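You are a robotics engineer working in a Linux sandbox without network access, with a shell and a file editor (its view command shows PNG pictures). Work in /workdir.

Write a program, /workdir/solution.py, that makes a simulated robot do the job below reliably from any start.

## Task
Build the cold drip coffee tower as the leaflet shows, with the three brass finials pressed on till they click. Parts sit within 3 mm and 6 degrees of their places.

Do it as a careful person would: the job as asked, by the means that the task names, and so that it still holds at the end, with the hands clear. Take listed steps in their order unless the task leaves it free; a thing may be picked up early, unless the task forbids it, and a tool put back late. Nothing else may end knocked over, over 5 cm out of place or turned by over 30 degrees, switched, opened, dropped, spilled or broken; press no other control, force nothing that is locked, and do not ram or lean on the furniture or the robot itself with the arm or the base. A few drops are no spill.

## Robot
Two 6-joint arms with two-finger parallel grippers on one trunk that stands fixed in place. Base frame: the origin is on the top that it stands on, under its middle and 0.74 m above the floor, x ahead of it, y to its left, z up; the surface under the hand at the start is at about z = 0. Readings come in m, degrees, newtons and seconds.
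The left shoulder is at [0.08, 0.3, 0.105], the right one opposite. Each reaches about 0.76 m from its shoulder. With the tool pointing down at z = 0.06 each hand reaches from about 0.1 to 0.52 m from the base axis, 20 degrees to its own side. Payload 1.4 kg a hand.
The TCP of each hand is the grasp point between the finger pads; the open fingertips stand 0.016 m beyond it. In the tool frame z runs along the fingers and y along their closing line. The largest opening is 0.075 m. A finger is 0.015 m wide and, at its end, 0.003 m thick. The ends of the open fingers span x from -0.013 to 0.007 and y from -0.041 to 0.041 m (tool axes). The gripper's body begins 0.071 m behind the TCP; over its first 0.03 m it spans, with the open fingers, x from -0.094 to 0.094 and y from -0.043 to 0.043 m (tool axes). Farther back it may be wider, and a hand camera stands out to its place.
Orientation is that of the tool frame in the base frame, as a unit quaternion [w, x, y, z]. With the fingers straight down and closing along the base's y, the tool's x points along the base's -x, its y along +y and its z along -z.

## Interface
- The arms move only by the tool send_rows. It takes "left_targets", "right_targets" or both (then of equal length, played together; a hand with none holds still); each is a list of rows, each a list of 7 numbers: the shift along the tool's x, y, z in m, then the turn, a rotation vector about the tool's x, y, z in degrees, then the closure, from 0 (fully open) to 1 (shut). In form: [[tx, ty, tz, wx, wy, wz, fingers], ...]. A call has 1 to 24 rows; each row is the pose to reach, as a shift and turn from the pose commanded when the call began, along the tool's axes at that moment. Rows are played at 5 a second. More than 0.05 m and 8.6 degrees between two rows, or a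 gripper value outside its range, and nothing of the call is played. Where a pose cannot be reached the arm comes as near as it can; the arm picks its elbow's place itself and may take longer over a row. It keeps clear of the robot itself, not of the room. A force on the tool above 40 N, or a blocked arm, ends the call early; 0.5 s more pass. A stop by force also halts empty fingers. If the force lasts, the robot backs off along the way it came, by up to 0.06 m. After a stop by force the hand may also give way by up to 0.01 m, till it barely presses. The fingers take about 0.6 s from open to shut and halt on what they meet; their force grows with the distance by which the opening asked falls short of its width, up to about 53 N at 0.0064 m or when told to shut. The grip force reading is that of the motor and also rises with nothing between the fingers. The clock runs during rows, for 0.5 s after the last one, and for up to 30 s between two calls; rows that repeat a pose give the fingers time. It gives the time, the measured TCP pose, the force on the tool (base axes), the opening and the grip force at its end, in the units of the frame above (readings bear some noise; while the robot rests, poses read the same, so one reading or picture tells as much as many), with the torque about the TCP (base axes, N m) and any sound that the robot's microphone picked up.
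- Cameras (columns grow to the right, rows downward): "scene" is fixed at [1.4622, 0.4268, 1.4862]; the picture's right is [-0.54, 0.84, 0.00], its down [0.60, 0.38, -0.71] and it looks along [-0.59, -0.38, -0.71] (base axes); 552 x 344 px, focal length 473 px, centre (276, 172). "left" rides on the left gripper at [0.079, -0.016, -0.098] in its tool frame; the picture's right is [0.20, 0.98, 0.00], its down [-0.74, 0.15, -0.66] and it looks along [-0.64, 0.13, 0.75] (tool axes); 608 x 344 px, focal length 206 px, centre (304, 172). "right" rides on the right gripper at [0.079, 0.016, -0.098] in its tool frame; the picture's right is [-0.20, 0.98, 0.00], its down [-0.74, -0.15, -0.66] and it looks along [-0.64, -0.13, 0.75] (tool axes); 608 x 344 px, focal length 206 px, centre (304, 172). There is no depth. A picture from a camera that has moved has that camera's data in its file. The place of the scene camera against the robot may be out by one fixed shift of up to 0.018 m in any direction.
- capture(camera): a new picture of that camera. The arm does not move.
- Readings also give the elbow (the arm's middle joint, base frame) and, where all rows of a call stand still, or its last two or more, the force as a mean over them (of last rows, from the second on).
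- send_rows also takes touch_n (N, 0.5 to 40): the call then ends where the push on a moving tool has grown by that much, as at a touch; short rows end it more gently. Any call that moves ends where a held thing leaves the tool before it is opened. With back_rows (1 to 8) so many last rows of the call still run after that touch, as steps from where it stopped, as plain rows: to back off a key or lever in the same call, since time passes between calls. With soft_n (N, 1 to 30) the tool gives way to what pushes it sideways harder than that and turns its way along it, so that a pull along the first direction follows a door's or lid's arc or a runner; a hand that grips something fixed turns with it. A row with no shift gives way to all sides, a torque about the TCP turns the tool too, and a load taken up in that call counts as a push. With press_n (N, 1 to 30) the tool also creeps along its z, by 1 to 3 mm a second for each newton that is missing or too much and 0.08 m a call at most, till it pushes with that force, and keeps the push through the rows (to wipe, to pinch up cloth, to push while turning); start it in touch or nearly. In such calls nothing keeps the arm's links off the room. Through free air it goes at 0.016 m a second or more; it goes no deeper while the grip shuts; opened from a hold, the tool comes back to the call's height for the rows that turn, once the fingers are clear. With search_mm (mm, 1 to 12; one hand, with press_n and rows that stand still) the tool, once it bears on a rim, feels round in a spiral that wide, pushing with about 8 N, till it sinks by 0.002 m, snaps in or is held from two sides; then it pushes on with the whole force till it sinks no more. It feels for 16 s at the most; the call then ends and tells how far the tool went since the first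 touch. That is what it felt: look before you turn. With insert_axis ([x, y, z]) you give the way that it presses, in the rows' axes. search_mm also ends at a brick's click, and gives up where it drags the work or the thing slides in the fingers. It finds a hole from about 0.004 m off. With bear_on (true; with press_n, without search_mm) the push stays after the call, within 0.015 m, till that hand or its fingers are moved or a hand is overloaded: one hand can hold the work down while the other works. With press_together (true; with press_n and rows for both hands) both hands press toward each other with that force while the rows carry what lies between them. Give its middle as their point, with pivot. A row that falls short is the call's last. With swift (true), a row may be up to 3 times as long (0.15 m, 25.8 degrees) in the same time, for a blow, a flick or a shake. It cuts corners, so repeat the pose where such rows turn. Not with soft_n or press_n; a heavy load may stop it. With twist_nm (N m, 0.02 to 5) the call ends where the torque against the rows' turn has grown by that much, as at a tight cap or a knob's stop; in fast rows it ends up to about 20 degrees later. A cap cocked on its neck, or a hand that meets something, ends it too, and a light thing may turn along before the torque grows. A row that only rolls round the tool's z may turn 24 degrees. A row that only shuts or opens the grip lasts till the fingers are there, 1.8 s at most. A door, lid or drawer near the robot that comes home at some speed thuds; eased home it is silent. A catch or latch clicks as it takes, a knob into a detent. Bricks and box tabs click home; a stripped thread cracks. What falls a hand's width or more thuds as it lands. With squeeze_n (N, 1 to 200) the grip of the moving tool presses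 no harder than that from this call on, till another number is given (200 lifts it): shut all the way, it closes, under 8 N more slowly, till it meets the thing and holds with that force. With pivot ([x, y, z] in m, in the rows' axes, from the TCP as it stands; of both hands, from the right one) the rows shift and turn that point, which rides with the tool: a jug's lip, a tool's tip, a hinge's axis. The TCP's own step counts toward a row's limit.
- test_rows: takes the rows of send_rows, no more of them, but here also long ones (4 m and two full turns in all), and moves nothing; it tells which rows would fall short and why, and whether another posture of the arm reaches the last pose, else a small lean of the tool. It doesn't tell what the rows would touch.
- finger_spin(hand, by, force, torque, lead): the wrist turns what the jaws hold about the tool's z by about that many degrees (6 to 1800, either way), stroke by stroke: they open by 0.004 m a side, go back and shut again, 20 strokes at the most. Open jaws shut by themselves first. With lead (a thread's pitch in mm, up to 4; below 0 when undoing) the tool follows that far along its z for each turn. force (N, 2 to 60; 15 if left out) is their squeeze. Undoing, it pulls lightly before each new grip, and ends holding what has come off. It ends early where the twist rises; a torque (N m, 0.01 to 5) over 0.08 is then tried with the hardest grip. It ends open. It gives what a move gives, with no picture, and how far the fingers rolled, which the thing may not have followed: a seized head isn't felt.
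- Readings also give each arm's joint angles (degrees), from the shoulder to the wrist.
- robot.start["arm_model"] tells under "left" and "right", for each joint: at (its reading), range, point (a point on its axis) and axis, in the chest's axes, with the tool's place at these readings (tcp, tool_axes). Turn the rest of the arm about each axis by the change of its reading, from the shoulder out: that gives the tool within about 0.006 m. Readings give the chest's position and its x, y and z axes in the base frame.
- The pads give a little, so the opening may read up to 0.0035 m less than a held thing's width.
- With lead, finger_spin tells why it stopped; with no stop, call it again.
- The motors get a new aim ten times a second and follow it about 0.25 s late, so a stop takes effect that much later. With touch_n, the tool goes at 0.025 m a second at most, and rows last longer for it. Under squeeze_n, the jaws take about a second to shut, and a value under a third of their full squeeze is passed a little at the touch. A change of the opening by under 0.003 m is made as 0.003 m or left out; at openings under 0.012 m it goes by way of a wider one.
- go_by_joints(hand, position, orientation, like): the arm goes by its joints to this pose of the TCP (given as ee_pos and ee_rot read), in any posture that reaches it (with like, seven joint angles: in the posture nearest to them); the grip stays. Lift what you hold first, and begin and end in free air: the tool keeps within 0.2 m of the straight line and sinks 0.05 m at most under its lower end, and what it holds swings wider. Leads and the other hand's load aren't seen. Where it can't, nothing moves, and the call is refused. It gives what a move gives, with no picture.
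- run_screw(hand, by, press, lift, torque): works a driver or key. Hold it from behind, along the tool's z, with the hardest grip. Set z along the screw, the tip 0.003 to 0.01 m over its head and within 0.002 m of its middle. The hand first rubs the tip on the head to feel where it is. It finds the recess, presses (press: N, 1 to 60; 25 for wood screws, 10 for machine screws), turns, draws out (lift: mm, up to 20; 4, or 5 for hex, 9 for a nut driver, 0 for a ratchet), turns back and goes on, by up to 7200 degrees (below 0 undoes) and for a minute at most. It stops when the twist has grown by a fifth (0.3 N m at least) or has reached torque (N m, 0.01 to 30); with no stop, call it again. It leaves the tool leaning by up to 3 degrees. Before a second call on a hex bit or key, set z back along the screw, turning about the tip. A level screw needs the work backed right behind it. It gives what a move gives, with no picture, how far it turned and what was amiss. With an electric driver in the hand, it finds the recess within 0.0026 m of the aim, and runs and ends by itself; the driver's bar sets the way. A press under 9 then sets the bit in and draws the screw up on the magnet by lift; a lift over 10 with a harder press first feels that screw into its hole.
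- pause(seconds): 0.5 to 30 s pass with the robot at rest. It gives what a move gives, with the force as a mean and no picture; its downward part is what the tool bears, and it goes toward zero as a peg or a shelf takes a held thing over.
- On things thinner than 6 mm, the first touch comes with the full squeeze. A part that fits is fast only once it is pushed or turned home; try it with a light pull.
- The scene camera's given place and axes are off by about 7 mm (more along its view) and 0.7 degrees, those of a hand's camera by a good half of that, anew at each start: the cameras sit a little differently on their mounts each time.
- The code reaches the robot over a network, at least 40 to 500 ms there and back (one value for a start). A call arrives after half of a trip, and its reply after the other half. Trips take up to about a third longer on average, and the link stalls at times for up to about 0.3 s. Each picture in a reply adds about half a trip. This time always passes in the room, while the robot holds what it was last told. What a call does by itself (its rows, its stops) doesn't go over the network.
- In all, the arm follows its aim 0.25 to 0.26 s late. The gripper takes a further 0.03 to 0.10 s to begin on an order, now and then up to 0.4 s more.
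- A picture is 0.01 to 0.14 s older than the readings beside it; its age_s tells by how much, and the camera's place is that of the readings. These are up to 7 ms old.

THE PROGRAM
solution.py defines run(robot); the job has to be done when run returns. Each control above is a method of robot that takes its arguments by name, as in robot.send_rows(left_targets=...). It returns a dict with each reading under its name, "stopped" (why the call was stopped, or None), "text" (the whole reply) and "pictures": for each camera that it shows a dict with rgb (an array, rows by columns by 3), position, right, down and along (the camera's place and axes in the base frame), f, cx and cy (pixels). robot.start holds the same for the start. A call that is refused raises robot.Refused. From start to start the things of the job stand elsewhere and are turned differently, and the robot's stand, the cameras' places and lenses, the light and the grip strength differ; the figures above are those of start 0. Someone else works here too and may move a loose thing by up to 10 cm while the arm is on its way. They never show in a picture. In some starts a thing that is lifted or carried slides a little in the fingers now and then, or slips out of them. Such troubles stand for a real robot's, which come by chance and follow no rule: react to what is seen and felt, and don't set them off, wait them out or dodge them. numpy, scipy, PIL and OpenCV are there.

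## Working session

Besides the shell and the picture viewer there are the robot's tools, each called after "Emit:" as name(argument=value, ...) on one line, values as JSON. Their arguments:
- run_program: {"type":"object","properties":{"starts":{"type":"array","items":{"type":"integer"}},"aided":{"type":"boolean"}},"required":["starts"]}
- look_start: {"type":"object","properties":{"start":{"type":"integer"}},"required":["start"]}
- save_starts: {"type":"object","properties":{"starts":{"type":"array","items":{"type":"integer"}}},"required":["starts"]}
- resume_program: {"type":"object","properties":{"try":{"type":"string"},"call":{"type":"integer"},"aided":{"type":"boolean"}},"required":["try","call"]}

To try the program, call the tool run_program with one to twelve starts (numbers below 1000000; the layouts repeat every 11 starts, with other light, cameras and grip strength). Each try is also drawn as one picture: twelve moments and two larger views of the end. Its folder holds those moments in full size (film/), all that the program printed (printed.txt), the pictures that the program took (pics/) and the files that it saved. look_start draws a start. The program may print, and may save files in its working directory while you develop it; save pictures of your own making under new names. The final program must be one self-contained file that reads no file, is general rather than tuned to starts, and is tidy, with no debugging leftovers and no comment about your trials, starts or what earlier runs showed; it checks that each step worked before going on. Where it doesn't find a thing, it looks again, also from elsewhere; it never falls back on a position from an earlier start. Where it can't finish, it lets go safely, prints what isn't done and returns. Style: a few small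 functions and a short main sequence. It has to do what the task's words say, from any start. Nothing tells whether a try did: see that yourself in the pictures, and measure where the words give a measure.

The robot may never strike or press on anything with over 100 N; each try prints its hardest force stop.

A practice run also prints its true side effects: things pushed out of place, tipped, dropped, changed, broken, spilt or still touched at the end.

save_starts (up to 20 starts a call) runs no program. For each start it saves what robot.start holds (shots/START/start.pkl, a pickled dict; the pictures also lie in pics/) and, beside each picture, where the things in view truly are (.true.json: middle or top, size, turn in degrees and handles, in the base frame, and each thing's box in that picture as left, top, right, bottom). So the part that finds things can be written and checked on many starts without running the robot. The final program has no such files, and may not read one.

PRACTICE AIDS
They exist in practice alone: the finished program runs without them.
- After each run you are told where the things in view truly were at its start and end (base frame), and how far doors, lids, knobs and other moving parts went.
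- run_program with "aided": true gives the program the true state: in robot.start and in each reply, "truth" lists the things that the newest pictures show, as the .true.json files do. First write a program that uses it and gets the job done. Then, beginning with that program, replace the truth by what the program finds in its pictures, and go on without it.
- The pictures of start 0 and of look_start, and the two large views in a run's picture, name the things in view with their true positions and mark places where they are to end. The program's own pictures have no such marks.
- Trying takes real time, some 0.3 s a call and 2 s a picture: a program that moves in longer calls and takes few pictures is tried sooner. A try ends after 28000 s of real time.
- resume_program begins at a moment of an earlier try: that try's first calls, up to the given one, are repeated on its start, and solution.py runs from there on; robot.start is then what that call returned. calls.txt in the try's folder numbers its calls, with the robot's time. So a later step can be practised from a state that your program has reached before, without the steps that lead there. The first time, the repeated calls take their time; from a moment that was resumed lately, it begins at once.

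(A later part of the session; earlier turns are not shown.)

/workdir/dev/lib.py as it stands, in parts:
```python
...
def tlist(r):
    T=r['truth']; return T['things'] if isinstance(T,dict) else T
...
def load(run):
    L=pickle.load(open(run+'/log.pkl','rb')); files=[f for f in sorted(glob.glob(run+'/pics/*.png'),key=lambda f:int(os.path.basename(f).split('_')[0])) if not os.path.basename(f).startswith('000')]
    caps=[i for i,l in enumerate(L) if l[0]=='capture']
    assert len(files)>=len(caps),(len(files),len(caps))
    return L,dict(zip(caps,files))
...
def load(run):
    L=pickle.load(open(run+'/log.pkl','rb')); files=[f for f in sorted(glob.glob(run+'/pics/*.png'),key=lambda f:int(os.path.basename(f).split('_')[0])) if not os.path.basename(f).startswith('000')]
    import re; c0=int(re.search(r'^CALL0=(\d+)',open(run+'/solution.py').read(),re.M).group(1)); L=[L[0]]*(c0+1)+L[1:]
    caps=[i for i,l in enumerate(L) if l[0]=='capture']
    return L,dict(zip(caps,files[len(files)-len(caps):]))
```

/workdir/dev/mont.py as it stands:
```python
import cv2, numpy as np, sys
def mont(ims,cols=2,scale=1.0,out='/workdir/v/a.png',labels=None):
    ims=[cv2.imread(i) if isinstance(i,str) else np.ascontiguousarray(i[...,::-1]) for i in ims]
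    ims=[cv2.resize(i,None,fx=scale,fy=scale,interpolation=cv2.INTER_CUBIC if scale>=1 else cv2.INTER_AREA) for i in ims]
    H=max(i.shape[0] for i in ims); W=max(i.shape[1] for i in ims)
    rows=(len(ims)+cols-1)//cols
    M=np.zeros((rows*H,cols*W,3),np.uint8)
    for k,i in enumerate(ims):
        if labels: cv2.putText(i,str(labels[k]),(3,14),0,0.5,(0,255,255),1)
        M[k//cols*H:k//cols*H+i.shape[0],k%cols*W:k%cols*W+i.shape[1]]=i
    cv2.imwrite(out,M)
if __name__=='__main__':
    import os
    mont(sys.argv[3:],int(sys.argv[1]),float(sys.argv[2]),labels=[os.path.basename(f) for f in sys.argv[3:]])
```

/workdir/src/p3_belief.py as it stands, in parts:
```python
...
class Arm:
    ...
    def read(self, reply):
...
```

View /workdir/v/a.png

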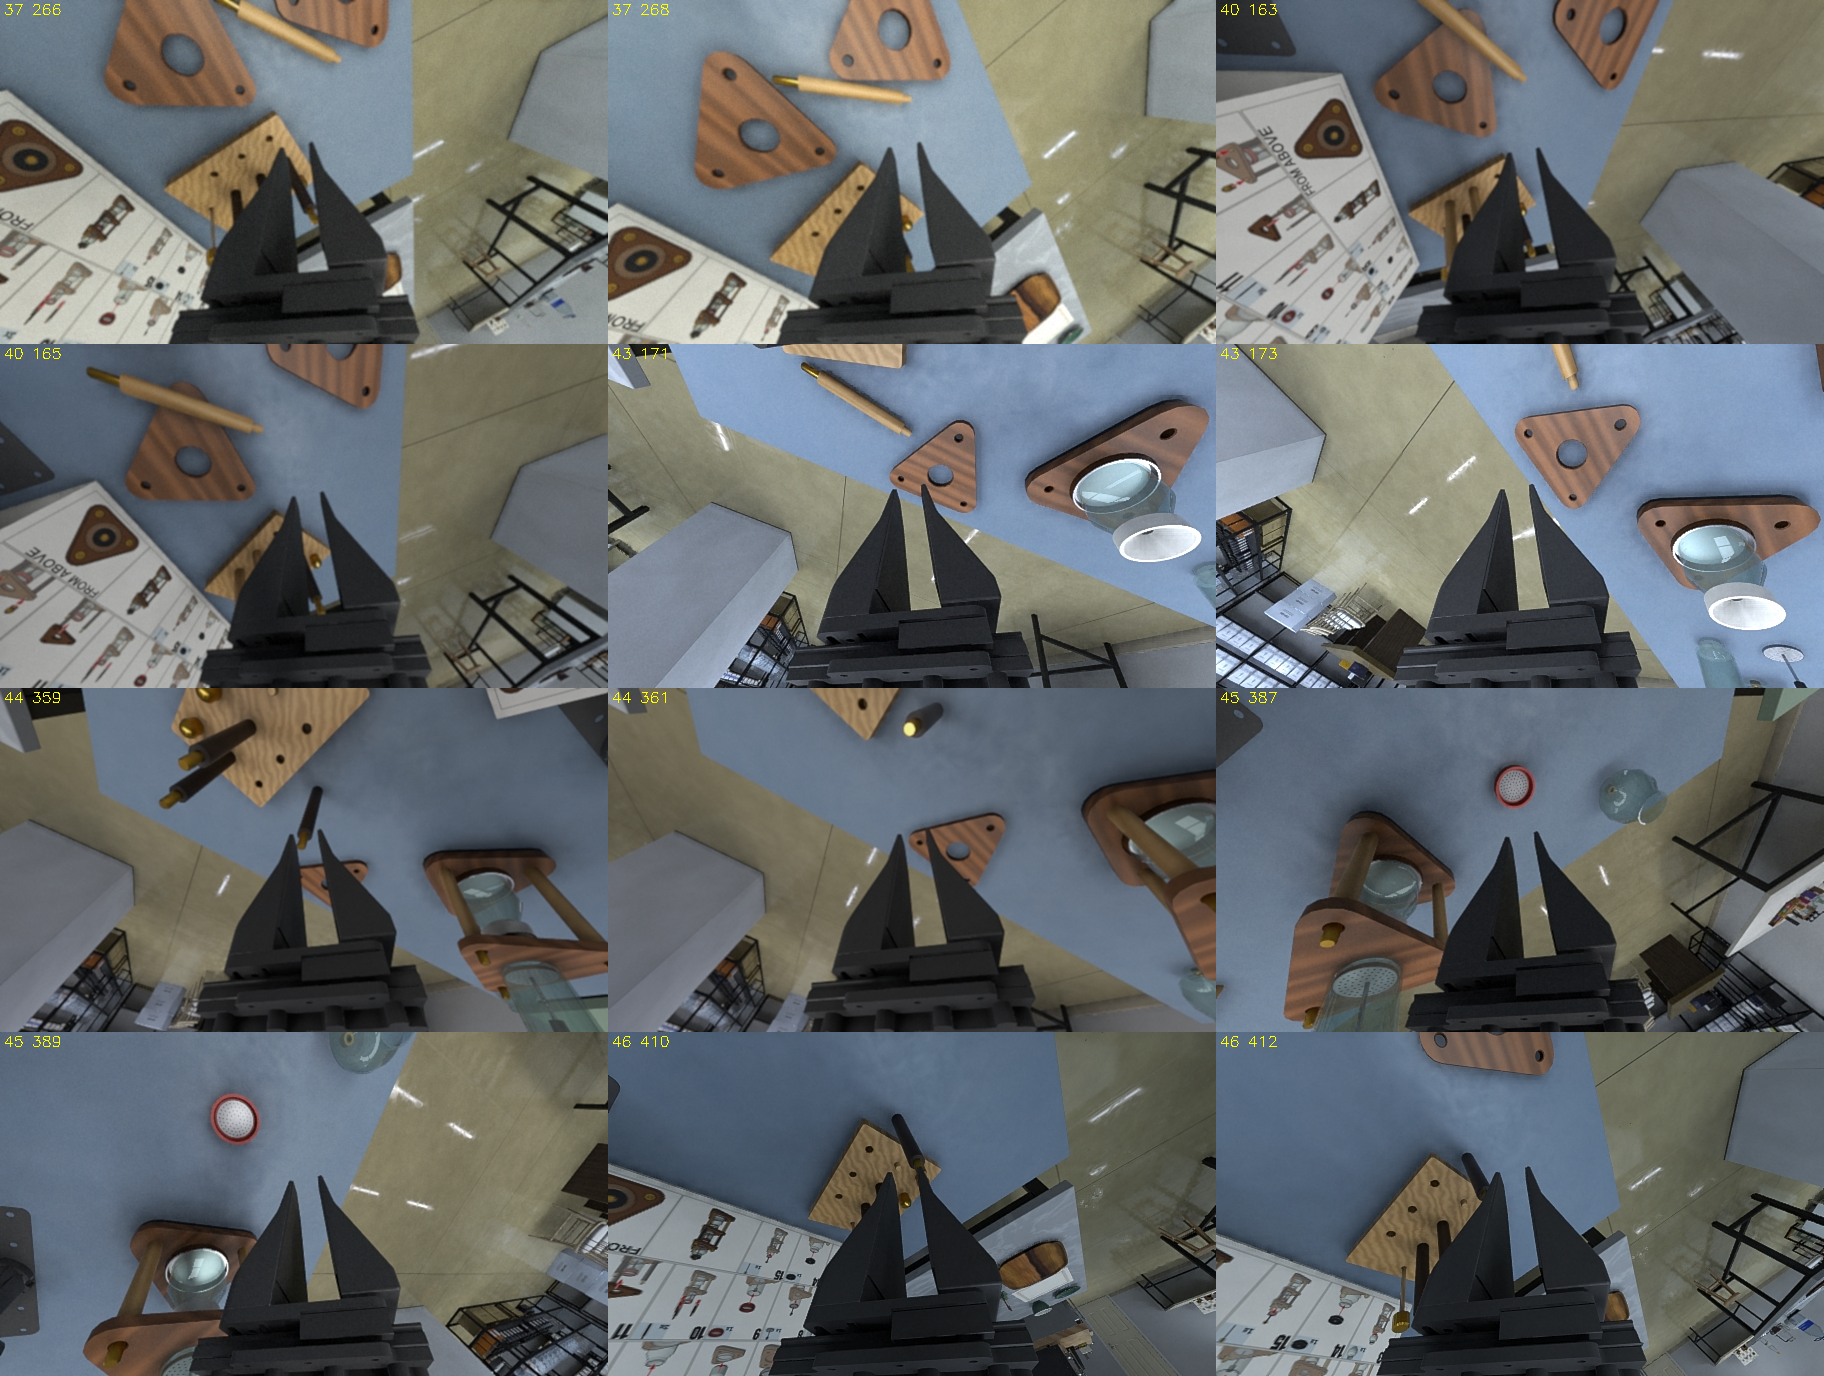

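```bash
cd /workdir; export OMP_NUM_THREADS=1 OPENBLAS_NUM_THREADS=1; echo == 38; awk '/FORCED DROP/{p=1} p' runs/029_start38/say.txt | cut -c1-210; echo == 42;  awk '/STEP upper shelf/{p=1} p' runs/029_start42/say.txt | head -40 | cut -c1-210
python3 - <<'E'
exec(open('/workdir/dev/lib.py').read())
L=pickle.load(open('runs/029_start45/log.pkl','rb'))
print([ (i,t['centre'],t.get('tilt')) for i in range(380,398) for t in (tlist(L[i][2]) if L[i][2].get('truth') else []) if 'spreader' in t['name']][-2:])
L=pickle.load(open('runs/029_start42/log.pkl','rb')); last=None
for i,l in enumerate(L):
    if l[2].get('truth') and i>500:
        s=[(t['centre'],t.get('tilt')) for t in tlist(l[2]) if t['name']=='dark post' and t.get('tilt',0)>3]
        if s and s!=last: print(i,s); last=s
        if i>900: break
E
```

```text
== 38
[244 381s 306r] FORCED DROP
[246 385s 308r] TEXT heard: thud, thud
[247 386s 308r] TROUBLE pale post 3 forced drop 
[259 402s 323r] find pale:0.88@0.228,-0.567,0.009 L90 pale:0.83@0.110,-0.475,0.021 L90 pale:0.81@0.227,-0.566,0.014 L89* pale:0.78@0.242,-0.589,0.009 L90 pale:0.76@0.110,-0.474,0.022 L91* pale:0.60@0.245,-0.590
[260 409s 325r] choose pale post [62.      0.5815  0.093 ] [ 0.1084 -0.4727  0.021 ] 90
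[264 418s 328r] pick [0.9 0.9] [  5.7 -25.8   3.2  -8.5  21.6   7.4]
[266 419s 329r] pick [0.88 0.88] [ 2.8 -9.6 -0.5 -1.3 -4.6 -1.7]
[268 422s 330r] closed 0.0167 [ 0.2 -1.  -0.2 -5.4 -0.9  2. ]
[270 424s 332r] lifted 0.0167 0.72 [ 0.1 -0.2  0.2  2.8  6.  -4.9]
[276 440s 342r] hover [0.2  0.46 0.81 0.73] [ 4.1 -2.7 35.4] 4.9 sd [0.4 0.7 0.5] lag [-0.1 -0.4  0.2 -0.5  0.8 -0.9]
[279 443s 345r] near [0.67 0.44 0.81 0.73] [ 0.4 -0.2 16. ] 0.6 sd [0.3 0.4 0.4] lag [ 0.1  0.   0.  -0.   0.6  0.6]
[282 446s 350r] slide? [ 0.34  0.51  0.52  0.52  0.24  0.54 -0.03  0.5 ] 4.2
[282 446s 350r] down [0.83 0.46 0.73 0.78] [ 0.6 -0.3 10. ] 2.6 sd [0.3 0.4 0.5] lag [ 1.8  0.9  1.4  1.5 -0.1  4.4]
[291 456s 359r] slide? [ 0.33  0.42  0.45  0.39  0.37  0.41 -0.05 -0.03] 0.7
[291 456s 359r] near [0.45 0.42 0.17 0.78] [ 2.1 -5.2 21. ] 8.9 sd [0.6 0.5 0.5] lag [ 0.  -0.6  0.5 -0.9  0.3 -1.9]
[296 461s 364r] near [0.4  0.51 0.19 0.76] [ 1.1 -4.8 14.8] 2.6 sd [0.5 0.4 0.4] lag [0.4 0.6 0.1 1.5 3.1 1.1]
[301 465s 370r] near [0.3  0.45 0.15 0.75] [ 1.4 -3.8 17.5] 9.4 sd [0.4 0.4 0.4] lag [ 1.   0.5 -0.6 -1.9  2.5  4.3]
[304 469s 374r] slide? [ 0.33  0.46  0.47  0.46 -0.01  0.43 -0.09  0.43] 9.7
[304 469s 374r] TROUBLE pale post 3 the pale post has slid in the fingers 
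[307 478s 380r] free place 31 2.76955613955436
[317 499s 390r] laid 0.8962264150943396 [ 0.1491 -0.3163  0.009 ] 90.0
[317 499s 390r] TROUBLE pale post 3 the pale post needs another hold 
[320 502s 391r] choose pale post [55.      1.0938  0.4496] [ 0.1491 -0.3163  0.009 ] 90
[323 506s 393r] pick [0.8 0.8] [ -0.5 -25.8   2.9  29.6  -3.7   4.3]
[325 508s 394r] pick [0.82 0.82] [ 0.5 -9.6  1.1  3.2 -2.9 -1.1]
[328 511s 395r] closed 0.0164 [-2.4 -1.1 -0.5 -8.   5.9 10.7]
[330 512s 396r] lifted 0.0164 0.83 [ 0.1 -0.1  0.2  3.9 -4.9 -5.5]
[336 528s 407r] hover [0.6  0.58 0.3  0.78] [ 0.8 -8.9 32. ] 2.8 sd [0.6 0.4 0.5] lag [ 0.7  0.3 -0.   0.6  0.7  0.7]
[341 532s 411r] slide? [0.51 0.66 0.61 0.61 0.49 0.6  0.08 0.5 ] 2.7
[341 532s 412r] near [0.62 0.61 0.44 0.79] [-5.7 -2.2 25.8] 1.5 sd [0.4 0.5 0.4] lag [ 1.1  1.6  2.2  3.1 -1.1  2.3]
[346 536s 416r] slide? [0.45 0.57 0.61 0.58 0.54 0.6  0.02 0.47] 2.6
[346 536s 416r] near [0.5  0.59 0.56 0.78] [-6.2 -1.2 25.8] 1.8 sd [0.4 0.4 0.4] lag [ 0.1  1.5  3.2  5.7 -5.6 -0.4]
[347 538s 417r] TEXT right hand out of reach, approached as far as the arm can: row 2 (row 2: the arm would meet the robot's body; short by 0.004 m and 1.0 degrees)
[347 538s 417r] TROUBLE pale post 3 the arm fell short 
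[355 557s 434r] hover [0.3  0.61 0.61 0.77] [10.5 10.4 25. ] 3.3 sd [0.8 0.7 0.6] lag [ 0.5 -0.2 -1.  -0.6  1.4  1.9]
[359 562s 438r] TEXT right hand out of reach, approached as far as the arm can: row 4 (row 4: the arm would meet the robot's body; short by 0.008 m and 3.0 degrees)
[359 562s 438r] TROUBLE pale post 3 the arm fell short 
[367 580s 449r] hover [0.76 0.69 0.69 0.97] [53.5 -0.1  3.5] 16.5 sd [0.8 2.2 0.7] lag [ 1.9 -0.6 -3.2 -2.1  8.5  1.8]
[368 583s 450r] TEXT right hand out of reach, approached as far as the arm can: row 7 (row 7: the arm would meet the robot's body; short by 0.004 m and 3.0 degrees)
[368 583s 450r] TROUBLE pale post 3 the arm fell short 
[370 590s 458r] free place 34 2.7694789297918163
[379 607s 470r] laid 0.897196261682243 [-0.0239 -0.0958  0.009 ] 90.0
[379 607s 470r] TROUBLE pale post 3 the pale post needs another hold 
[382 611s 472r] choose pale post [55.      1.0745  0.6784] [-0.0239 -0.0958  0.009 ] 90
[385 614s 474r] pick [0.91 0.91] [ -1.8 -28.1   6.3  23.4 -17.    8.9]
[388 617s 475r] pick [0.88 0.88] [  1.  -10.6   0.2  -1.3  -1.8   4.7]
[390 619s 476r] closed 0.0166 [-0.6 -1.3  0.6 -4.5  2.9 -0.6]
[392 621s 477r] lifted 0.0166 0.7 [ -0.9  -0.3   0.9   4.  -19.8  -3.9]
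[398 638s 489r] hover [0.55 0.55 0.67 0.86] [ 2.2 -5.6 38. ] 1.5 sd [0.7 0.6 0.4] lag [-0.9  0.3  0.4  0.5 -1.1  0.3]
[403 642s 493r] near [0.67 0.62 0.68 0.84] [-0.2 -0.5 18.9] 0.6 sd [0.4 0.4 0.4] lag [-0.6  0.1  0.   1.2 -1.   0.4]
[406 645s 496r] down [0.81 0.68 0.74 0.88] [-1.   0.2  9.6] 0.7 sd [0.3 0.3 0.5] lag [ 0.2  1.3  2.   1.  -1.2  2.9]
[414 655s 505r] near [0.67 0.65 0.88 0.85] [-0.  -0.6 18.5] 0.6 sd [0.4 0.4 0.4] lag [-1.2  0.1  0.4  0.3 -2.6  0.1]
[417 658s 508r] down [0.78 0.6  0.89 0.87] [-0.6 -0.3  9.2] 0.6 sd [0.4 0.4 0.4] lag [-0.5  0.6  2.2  0.1 -2.9  2.2]
[424 663s 514r] near [0.65 0.52 0.88 0.85] [-0.  -0.6 19.2] 0.4 sd [0.3 0.4 0.4] lag [ 0.2  0.7  0.2  1.1 -2.6  2.8]
[429 667s 518r] near [0.65 0.55 0.9  0.79] [ 0.5 -0.  19.3] 0.3 sd [0.3 0.4 0.3] lag [-0.4  0.   0.4  1.  -3.3  1.2]
[434 670s 522r] near [0.69 0.59 0.88 0.81] [ 0.8 -0.3 18.9] 0.5 sd [0.3 0.3 0.3] lag [-0.6  0.   0.7  0.6 -4.1 -0.6]
[437 673s 526r] down [0.76 0.61 0.89 0.92] [ 0.3 -0.1  9.2] 0.0 sd [0.3 0.4 0.4] lag [ 0.1  1.1  2.3  1.  -4.4  2.9]
[445 680s 532r] near [0.73 0.58 0.93 0.87] [ 0.1 -0.6 17.3] 0.4 sd [0.3 0.4 0.4] lag [-0.5  0.5 -0.1  0.3 -2.1  1.4]
[450 683s 536r] near [0.67 0.58 0.91 0.85] [-0.1 -0.7 18.5] 0.3 sd [0.3 0.3 0.3] lag [ 0.2  0.8  0.6  1.3 -1.2  2.2]
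[455 686s 539r] near [0.71 0.61 0.88 0.81] [ 0.1  0.4 17.9] 0.2 sd [0.3 0.3 0.3] lag [ 0.1  1.   0.3  2.  -0.7  2.3]
[458 689s 545r] down [0.79 0.65 0.92 0.87] [-0.6  0.8  8.8] 0.7 sd [0.4 0.4 0.4] lag [-0.2  0.9  2.2  1.  -1.9  2. ]
[465 695s 550r] near [0.64 0.53 0.89 0.89] [-0.5 -0.  17.4] 0.4 sd [0.3 0.4 0.3] lag [-0.2  0.7 -0.1  0.7 -1.4  2.1]
[468 698s 554r] down [0.83 0.55 0.88 0.81] [-1.3  0.6  8.8] 0.5 sd [0.4 0.4 0.4] lag [ 0.3  0.7  1.9 -0.2 -2.1  2.5]
[475 703s 560r] near [0.3  0.45 0.85 0.89] [-0.4  0.  17.8] 0.3 sd [0.4 0.4 0.3] lag [ 0.4  0.4 -0.  -0.4 -1.7  3.1]
[480 707s 564r] near [0.2  0.49 0.88 0.89] [-0.1  0.  18.8] 0.7 sd [0.3 0.5 0.3] lag [ 0.   0.1 -0.1 -1.2 -2.4  2.8]
[485 710s 567r] near [0.3  0.49 0.91 0.85] [-0.   0.3 18.2] 1.9 sd [0.3 0.4 0.3] lag [-0.2 -0.1  0.1 -2.5 -3.   2.6]
[488 713s 571r] down [0.5  0.57 0.93 0.84] [-0.9  0.8  8.7] 0.3 sd [0.4 0.5 0.4] lag [-0.4  0.5  1.5 -4.3 -4.2  2.5]
[495 720s 577r] near [0.4  0.69 0.91 0.86] [ 1.4  1.1 18. ] 15.0 sd [0.3 0.4 0.3] lag [ 0.5  0.2 -1.3 -4.3 -5.1  5. ]
[500 724s 581r] near [ nan 0.65 0.92 0.79] [ 0.8  0.9 16.5] 9.2 sd [0.3 0.4 0.3] lag [ 0.8  0.6 -0.3 -4.5 -5.   5.8]
[504 727s 585r] near [0.2  0.66 0.88 0.78] [ 1.9  0.9 16.7] 13.8 sd [0.3 0.4 0.3] lag [ 2.   0.5 -1.1 -3.2 -5.2  7.6]
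[507 730s 588r] down [0.4  0.52 0.95 0.87] [ 0.4 -0.9  8.9] 2.1 sd [0.3 0.5 0.4] lag [ 0.3  0.6  1.1 -7.4 -5.5  5.1]
[508 733s 590r] TROUBLE pale post 3 out of reach 
[509 736s 594r] free place 15 2.7681210314415456
[520 764s 608r] laid 0.9196428571428571 [ 0.108  -0.1913  0.009 ] 90.0
== 42
[536 1005s 633r] STEP upper shelf
[538 1014s 636r] choose shelf [43.      1.0753  1.0487] [ 0.3032 -0.4766  0.    ] 0
[541 1020s 638r] pick [0.78 0.78] [ -6.3  -2.8  31.2 -10.2  -0.3  -0.1]
[544 1024s 640r] pick [0.67 0.67] [ 0.2  1.2  9.5  6.6 -0.2  1.8]
[546 1027s 641r] closed 0.0359 [ 1.   0.3  0.7  1.9 -4.6  3.1]
[548 1029s 643r] lifted 0.0357 0.77 [-0.4 -0.1 -0.   2.2 -4.1  7.2]
[548 1029s 643r] FORCED DROP
[550 1033s 644r] TEXT heard: thud
[551 1034s 645r] TROUBLE upper shelf forced drop 
[564 1060s 658r] find shel:0.99@0.342,-0.502,0.000 L0 shel:0.94@0.337,-0.496,-0.002 L2* shel:0.93@0.358,-0.512,0.000 L0 shel:0.85@0.358,-0.511,0.001 L0* shel:0.53@0.299,-0.307,0.026 L0 shel:0.53@0.304,-0.298,0.
[565 1067s 660r] choose shelf [43.      1.0794  1.0471] [ 0.3519 -0.5096  0.    ] 0
[569 1076s 663r] pick [0.77 0.77] [-0.1 -3.7 32.1 -4.4  8.5 -7. ]
[571 1078s 664r] pick [0.7 0.7] [-0.2 -1.5  9.2  3.3 -2.7  7.4]
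[574 1083s 665r] closed 0.0361 [-0.3  0.1 -0.1  1.5  3.7 -5. ]
[576 1085s 667r] lifted 0.0361 0.81 [  0.5  -0.3  -0.6  -2.8  -1.5 -13.7]
[581 1098s 674r] hover [ nan 0.86 0.94 0.73] [ 1.1  0.4 56.6] 4.4 sd [0.4 0.3 0.2] lag [ 0.  -0.  -0.9 -0.5  0.2 -0.1]
[586 1104s 677r] near [0.79 0.8  0.94 0.92] [-0.3  1.6 26.4] 0.2 sd [0.4 0.3 0.2] lag [-0.6 -0.4 -0.3 -0.8 -0.8 -0.9]
[591 1109s 684r] slide? [0.18 0.34 0.32 0.22 0.33 0.1  0.3  0.15] -10.6
[591 1109s 684r] near [0.85 0.18 0.91 0.2 ] [ 1.7  0.7 26.6] 0.2 sd [1.9 0.3 0.5] lag [-0.4  0.   0.  -0.7 -0.3 -0.5]
[594 1114s 691r] slide? [0.26 0.34 0.35 0.23 0.35 0.14 0.29 0.13] -11.9
[594 1114s 691r] TROUBLE upper shelf the shelf has slid in the fingers 
[596 1124s 698r] TEXT heard: thud
[597 1125s 703r] free place 147 3.019898843915633
[607 1146s 713r] laid 0.7446808510638298 [ 0.1907 -0.0694  0.    ] 0.0
[607 1146s 713r] TROUBLE upper shelf the shelf needs another hold 
[610 1152s 714r] choose shelf [43.      0.9782  1.0482] [ 0.1907 -0.0694  0.    ] 0
[613 1155s 716r] pick [0.82 0.82] [  0.9  -1.5  29.9 -11.1  -5.5   6. ]
[615 1157s 717r] pick [0.76 0.76] [-0.6 -1.1 10.7  5.5 -0.5 -2.3]
[617 1161s 718r] closed 0.0359 [-0.2  1.   0.6  5.  -0.2 -1. ]
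[619 1163s 720r] lifted 0.0359 0.78 [-1.2 -0.1  0.2 -1.  -1.7  7.2]
[624 1178s 728r] hover [ nan 0.84 0.94 0.86] [-1.3  0.6 54.3] 3.3 sd [0.4 0.4 0.3] lag [-0.9 -0.1 -0.4 -0.7 -0.8 -0.8]
[627 1181s 731r] near [0.71 0.81 0.89 0.92] [ 1.8  0.1 25. ] 0.1 sd [0.4 0.4 0.2] lag [-0.2 -0.  -0.4 -0.9 -0.2 -0.3]
[632 1186s 734r] near [0.77 0.85 0.94 0.93] [-0.7  0.6 24.8] 0.2 sd [0.4 0.3 0.2] lag [ 0.   0.2 -0.3 -0.9 -0.  -0.4]
[635 1190s 739r] down [0.68 0.86 0.91 0.89] [-0.9 -0.5  7.6] 0.4 sd [0.4 0.3 0.2] lag [-0.2 -0.  -0.4 -0.9 -0.  -0.5]
[638 1193s 744r] down [0.73 0.91 0.91 0.92] [ 0.5  0.4 -0.2] 0.3 sd [0.3 0.3 0.2] lag [-0.3 -0.2  0.  -0.9  0.  -0.3]
[642 1198s 749r] after [ nan 0.34 0.94 0.18] [-0. -0.  0.] 0.0 sd [2.2 1.3 2.1] lag [-0.1  0.3 -0.4  0.5 -0.  -0.3]
[642 1198s 749r] STEP finial 1
[643 1205s 751r] choose finial [55.      1.0351  1.0044] [ 0.2696 -0.736   0.0215] 1
[647 1215s 755r] pick [0.9  0.89] [  0.6  -5.1  40.7 -11.    7.2  20.3]
[649 1218s 756r] pick [0.9  0.77] [-1.2  2.7 17.   1.4  4.2 -6.8]
[(396, [0.283, -0.035, 0.01], 0), (397, [0.283, -0.035, 0.01], 0)]
595 [([0.212, -0.336, 0.075], 97)]
596 [([0.187, -0.368, 0.019], 81)]
639 [([0.323, -0.342, 0.23], 6), ([0.317, -0.225, 0.23], 6), ([0.187, -0.368, 0.019], 81)]
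640 [([0.323, -0.342, 0.23], 6), ([0.316, -0.225, 0.23], 7), ([0.187, -0.368, 0.019], 81)]
675 [([0.325, -0.342, 0.23], 5), ([0.317, -0.225, 0.23], 6), ([0.187, -0.368, 0.019], 81)]
678 [([0.324, -0.342, 0.23], 5), ([0.316, -0.225, 0.23], 7), ([0.187, -0.368, 0.019], 81)]
680 [([0.324, -0.342, 0.23], 6), ([0.316, -0.225, 0.23], 7), ([0.187, -0.368, 0.019], 81)]
693 [([0.325, -0.342, 0.23], 5), ([0.317, -0.225, 0.23], 6), ([0.187, -0.368, 0.019], 81)]
696 [([0.324, -0.342, 0.23], 5), ([0.316, -0.225, 0.23], 7), ([0.187, -0.368, 0.019], 81)]
697 [([0.324, -0.342, 0.23], 6), ([0.316, -0.225, 0.23], 7), ([0.187, -0.368, 0.019], 81)]
698 [([0.323, -0.342, 0.23], 6), ([0.316, -0.225, 0.23], 7), ([0.187, -0.368, 0.019], 81)]
704 [([0.325, -0.342, 0.23], 5), ([0.317, -0.225, 0.23], 6), ([0.187, -0.368, 0.019], 81)]
707 [([0.325, -0.342, 0.23], 5), ([0.316, -0.225, 0.23], 7), ([0.187, -0.368, 0.019], 81)]
708 [([0.324, -0.342, 0.23], 5), ([0.316, -0.225, 0.23], 7), ([0.187, -0.368, 0.019], 81)]
709 [([0.324, -0.342, 0.23], 6), ([0.316, -0.225, 0.23], 7), ([0.187, -0.368, 0.019], 81)]
723 [([0.325, -0.342, 0.23], 5), ([0.317, -0.225, 0.23], 6), ([0.187, -0.368, 0.019], 81)]
726 [([0.325, -0.342, 0.23], 5), ([0.316, -0.225, 0.23], 7), ([0.187, -0.368, 0.019], 81)]
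727 [([0.324, -0.342, 0.23], 5), ([0.316, -0.225, 0.23], 7), ([0.187, -0.368, 0.019], 81)]
728 [([0.324, -0.342, 0.23], 6), ([0.316, -0.225, 0.23], 7), ([0.187, -0.368, 0.019], 81)]
734 [([0.325, -0.342, 0.23], 5), ([0.317, -0.225, 0.23], 6), ([0.187, -0.368, 0.019], 81)]
737 [([0.325, -0.342, 0.23], 5), ([0.316, -0.225, 0.23], 7), ([0.187, -0.368, 0.019], 81)]
739 [([0.324, -0.342, 0.23], 6), ([0.316, -0.225, 0.23], 7), ([0.187, -0.368, 0.019], 81)]
743 [([0.324, -0.342, 0.23], 5), ([0.316, -0.225, 0.23], 7), ([0.187, -0.368, 0.019], 81)]
746 [([0.324, -0.342, 0.23], 6), ([0.316, -0.225, 0.23], 7), ([0.187, -0.368, 0.019], 81)]
754 [([0.325, -0.342, 0.23], 5), ([0.316, -0.225, 0.23], 7), ([0.187, -0.368, 0.019], 81)]
755 [([0.324, -0.342, 0.23], 5), ([0.316, -0.225, 0.23], 7), ([0.187, -0.368, 0.019], 81)]
758 [([0.324, -0.342, 0.23], 6), ([0.316, -0.225, 0.23], 7), ([0.187, -0.368, 0.019], 81)]
780 [([0.325, -0.342, 0.23], 5), ([0.317, -0.225, 0.23], 6), ([0.187, -0.368, 0.019], 81)]
783 [([0.325, -0.342, 0.23], 5), ([0.316, -0.225, 0.23], 7), ([0.187, -0.368, 0.019], 81)]
784 [([0.324, -0.342, 0.23], 6), ([0.316, -0.225, 0.23], 7), ([0.187, -0.368, 0.019], 81)]
801 [([0.325, -0.342, 0.23], 5), ([0.316, -0.225, 0.23], 7), ([0.187, -0.368, 0.019], 81)]
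805 [([0.324, -0.342, 0.23], 5), ([0.316, -0.225, 0.23], 7), ([0.187, -0.368, 0.019], 81)]
806 [([0.324, -0.342, 0.23], 6), ([0.316, -0.225, 0.23], 7), ([0.187, -0.368, 0.019], 81)]
816 [([0.325, -0.342, 0.23], 5), ([0.316, -0.225, 0.23], 7), ([0.187, -0.368, 0.019], 81)]
821 [([0.324, -0.342, 0.23], 6), ([0.316, -0.225, 0.23], 7), ([0.187, -0.368, 0.019], 81)]
831 [([0.325, -0.342, 0.23], 5), ([0.316, -0.225, 0.23], 7), ([0.187, -0.368, 0.019], 81)]
835 [([0.324, -0.342, 0.23], 5), ([0.316, -0.225, 0.23], 7), ([0.187, -0.368, 0.019], 81)]
836 [([0.324, -0.342, 0.23], 6), ([0.316, -0.225, 0.23], 7), ([0.187, -0.368, 0.019], 81)]
845 [([0.325, -0.342, 0.23], 5), ([0.316, -0.225, 0.23], 7), ([0.187, -0.368, 0.019], 81)]
850 [([0.324, -0.342, 0.23], 6), ([0.316, -0.225, 0.23], 7), ([0.187, -0.368, 0.019], 81)]
856 [([0.325, -0.342, 0.23], 5), ([0.316, -0.225, 0.23], 7), ([0.187, -0.368, 0.019], 81)]
861 [([0.324, -0.342, 0.23], 6), ([0.316, -0.225, 0.23], 7), ([0.187, -0.368, 0.019], 81)]
864 [([0.324, -0.342, 0.23], 6), ([0.316, -0.225, 0.23], 7), ([0.183, -0.366, 0.019], 81)]
866 [([0.323, -0.342, 0.23], 6), ([0.316, -0.225, 0.23], 7), ([0.179, -0.363, 0.019], 81)]
867 [([0.323, -0.342, 0.23], 7), ([0.316, -0.224, 0.23], 7), ([0.179, -0.362, 0.019], 81)]
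869 [([0.323, -0.342, 0.23], 7), ([0.316, -0.224, 0.23], 7), ([0.156, -0.341, 0.019], 81)]
898 [([0.324, -0.342, 0.23], 6), ([0.316, -0.224, 0.23], 7), ([0.156, -0.341, 0.019], 81)]
```

```bash
cd /workdir; wc -l src/*; ls dev; ls runs | tail -20
```

```text
  154 src/p1_frames.py
  172 src/p2_shapes.py
  213 src/p3_belief.py
  221 src/p4_vision.py
  203 src/p5_scene.py
  104 src/p6_motion.py
  215 src/p7_finding.py
  427 src/p8_skills.py
  152 src/p9_main.py
 1861 total
a1.py
a10.py
a11.py
a12.py
a13.py
a14.py
a2.py
a3.py
a4.py
a5.py
a6.py
a7.py
a8.py
a9.py
base0.py
bench.py
bias.py
bl.py
c1.py
c2.py
c3.py
cam.py
cam2.py
ctr.py
cv.py
dry.py
dry2.py
e1.py
e2.py
e3.py
e4.py
e5.py
e6.py
ed.py
err.py
err2.py
f1.py
fake.py
fell.py
first.py
go.py
kin.py
kreg.py
lag.py
lf.py
lf2.py
lf3.py
lib.py
lids.py
lk.py
lk2.py
lock.py
meas.py
mk.sh
mont.py
prof.py
r2.py
reach.py
rect.py
refind.py
rep.py
s1.py
s2.py
s3.py
s4.py
shadow.py
shapefit.py
slid.py
slide.py
st.py
sur.py
sur2.py
sv.py
t1.py
t2.py
t3.py
t4.py
t5.py
t6.py
t7.py
t8.py
t9.py
vis0.py
why.py
wrap.py
026_start33
027_start27
027_start29
027_start31
028_start27
028_start31
028_start34
028_start35
028_start36
028_start37
028_start39
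028_start41
029_start37
029_start38
029_start40
029_start42
029_start43
029_start44
029_start45
029_start46
```

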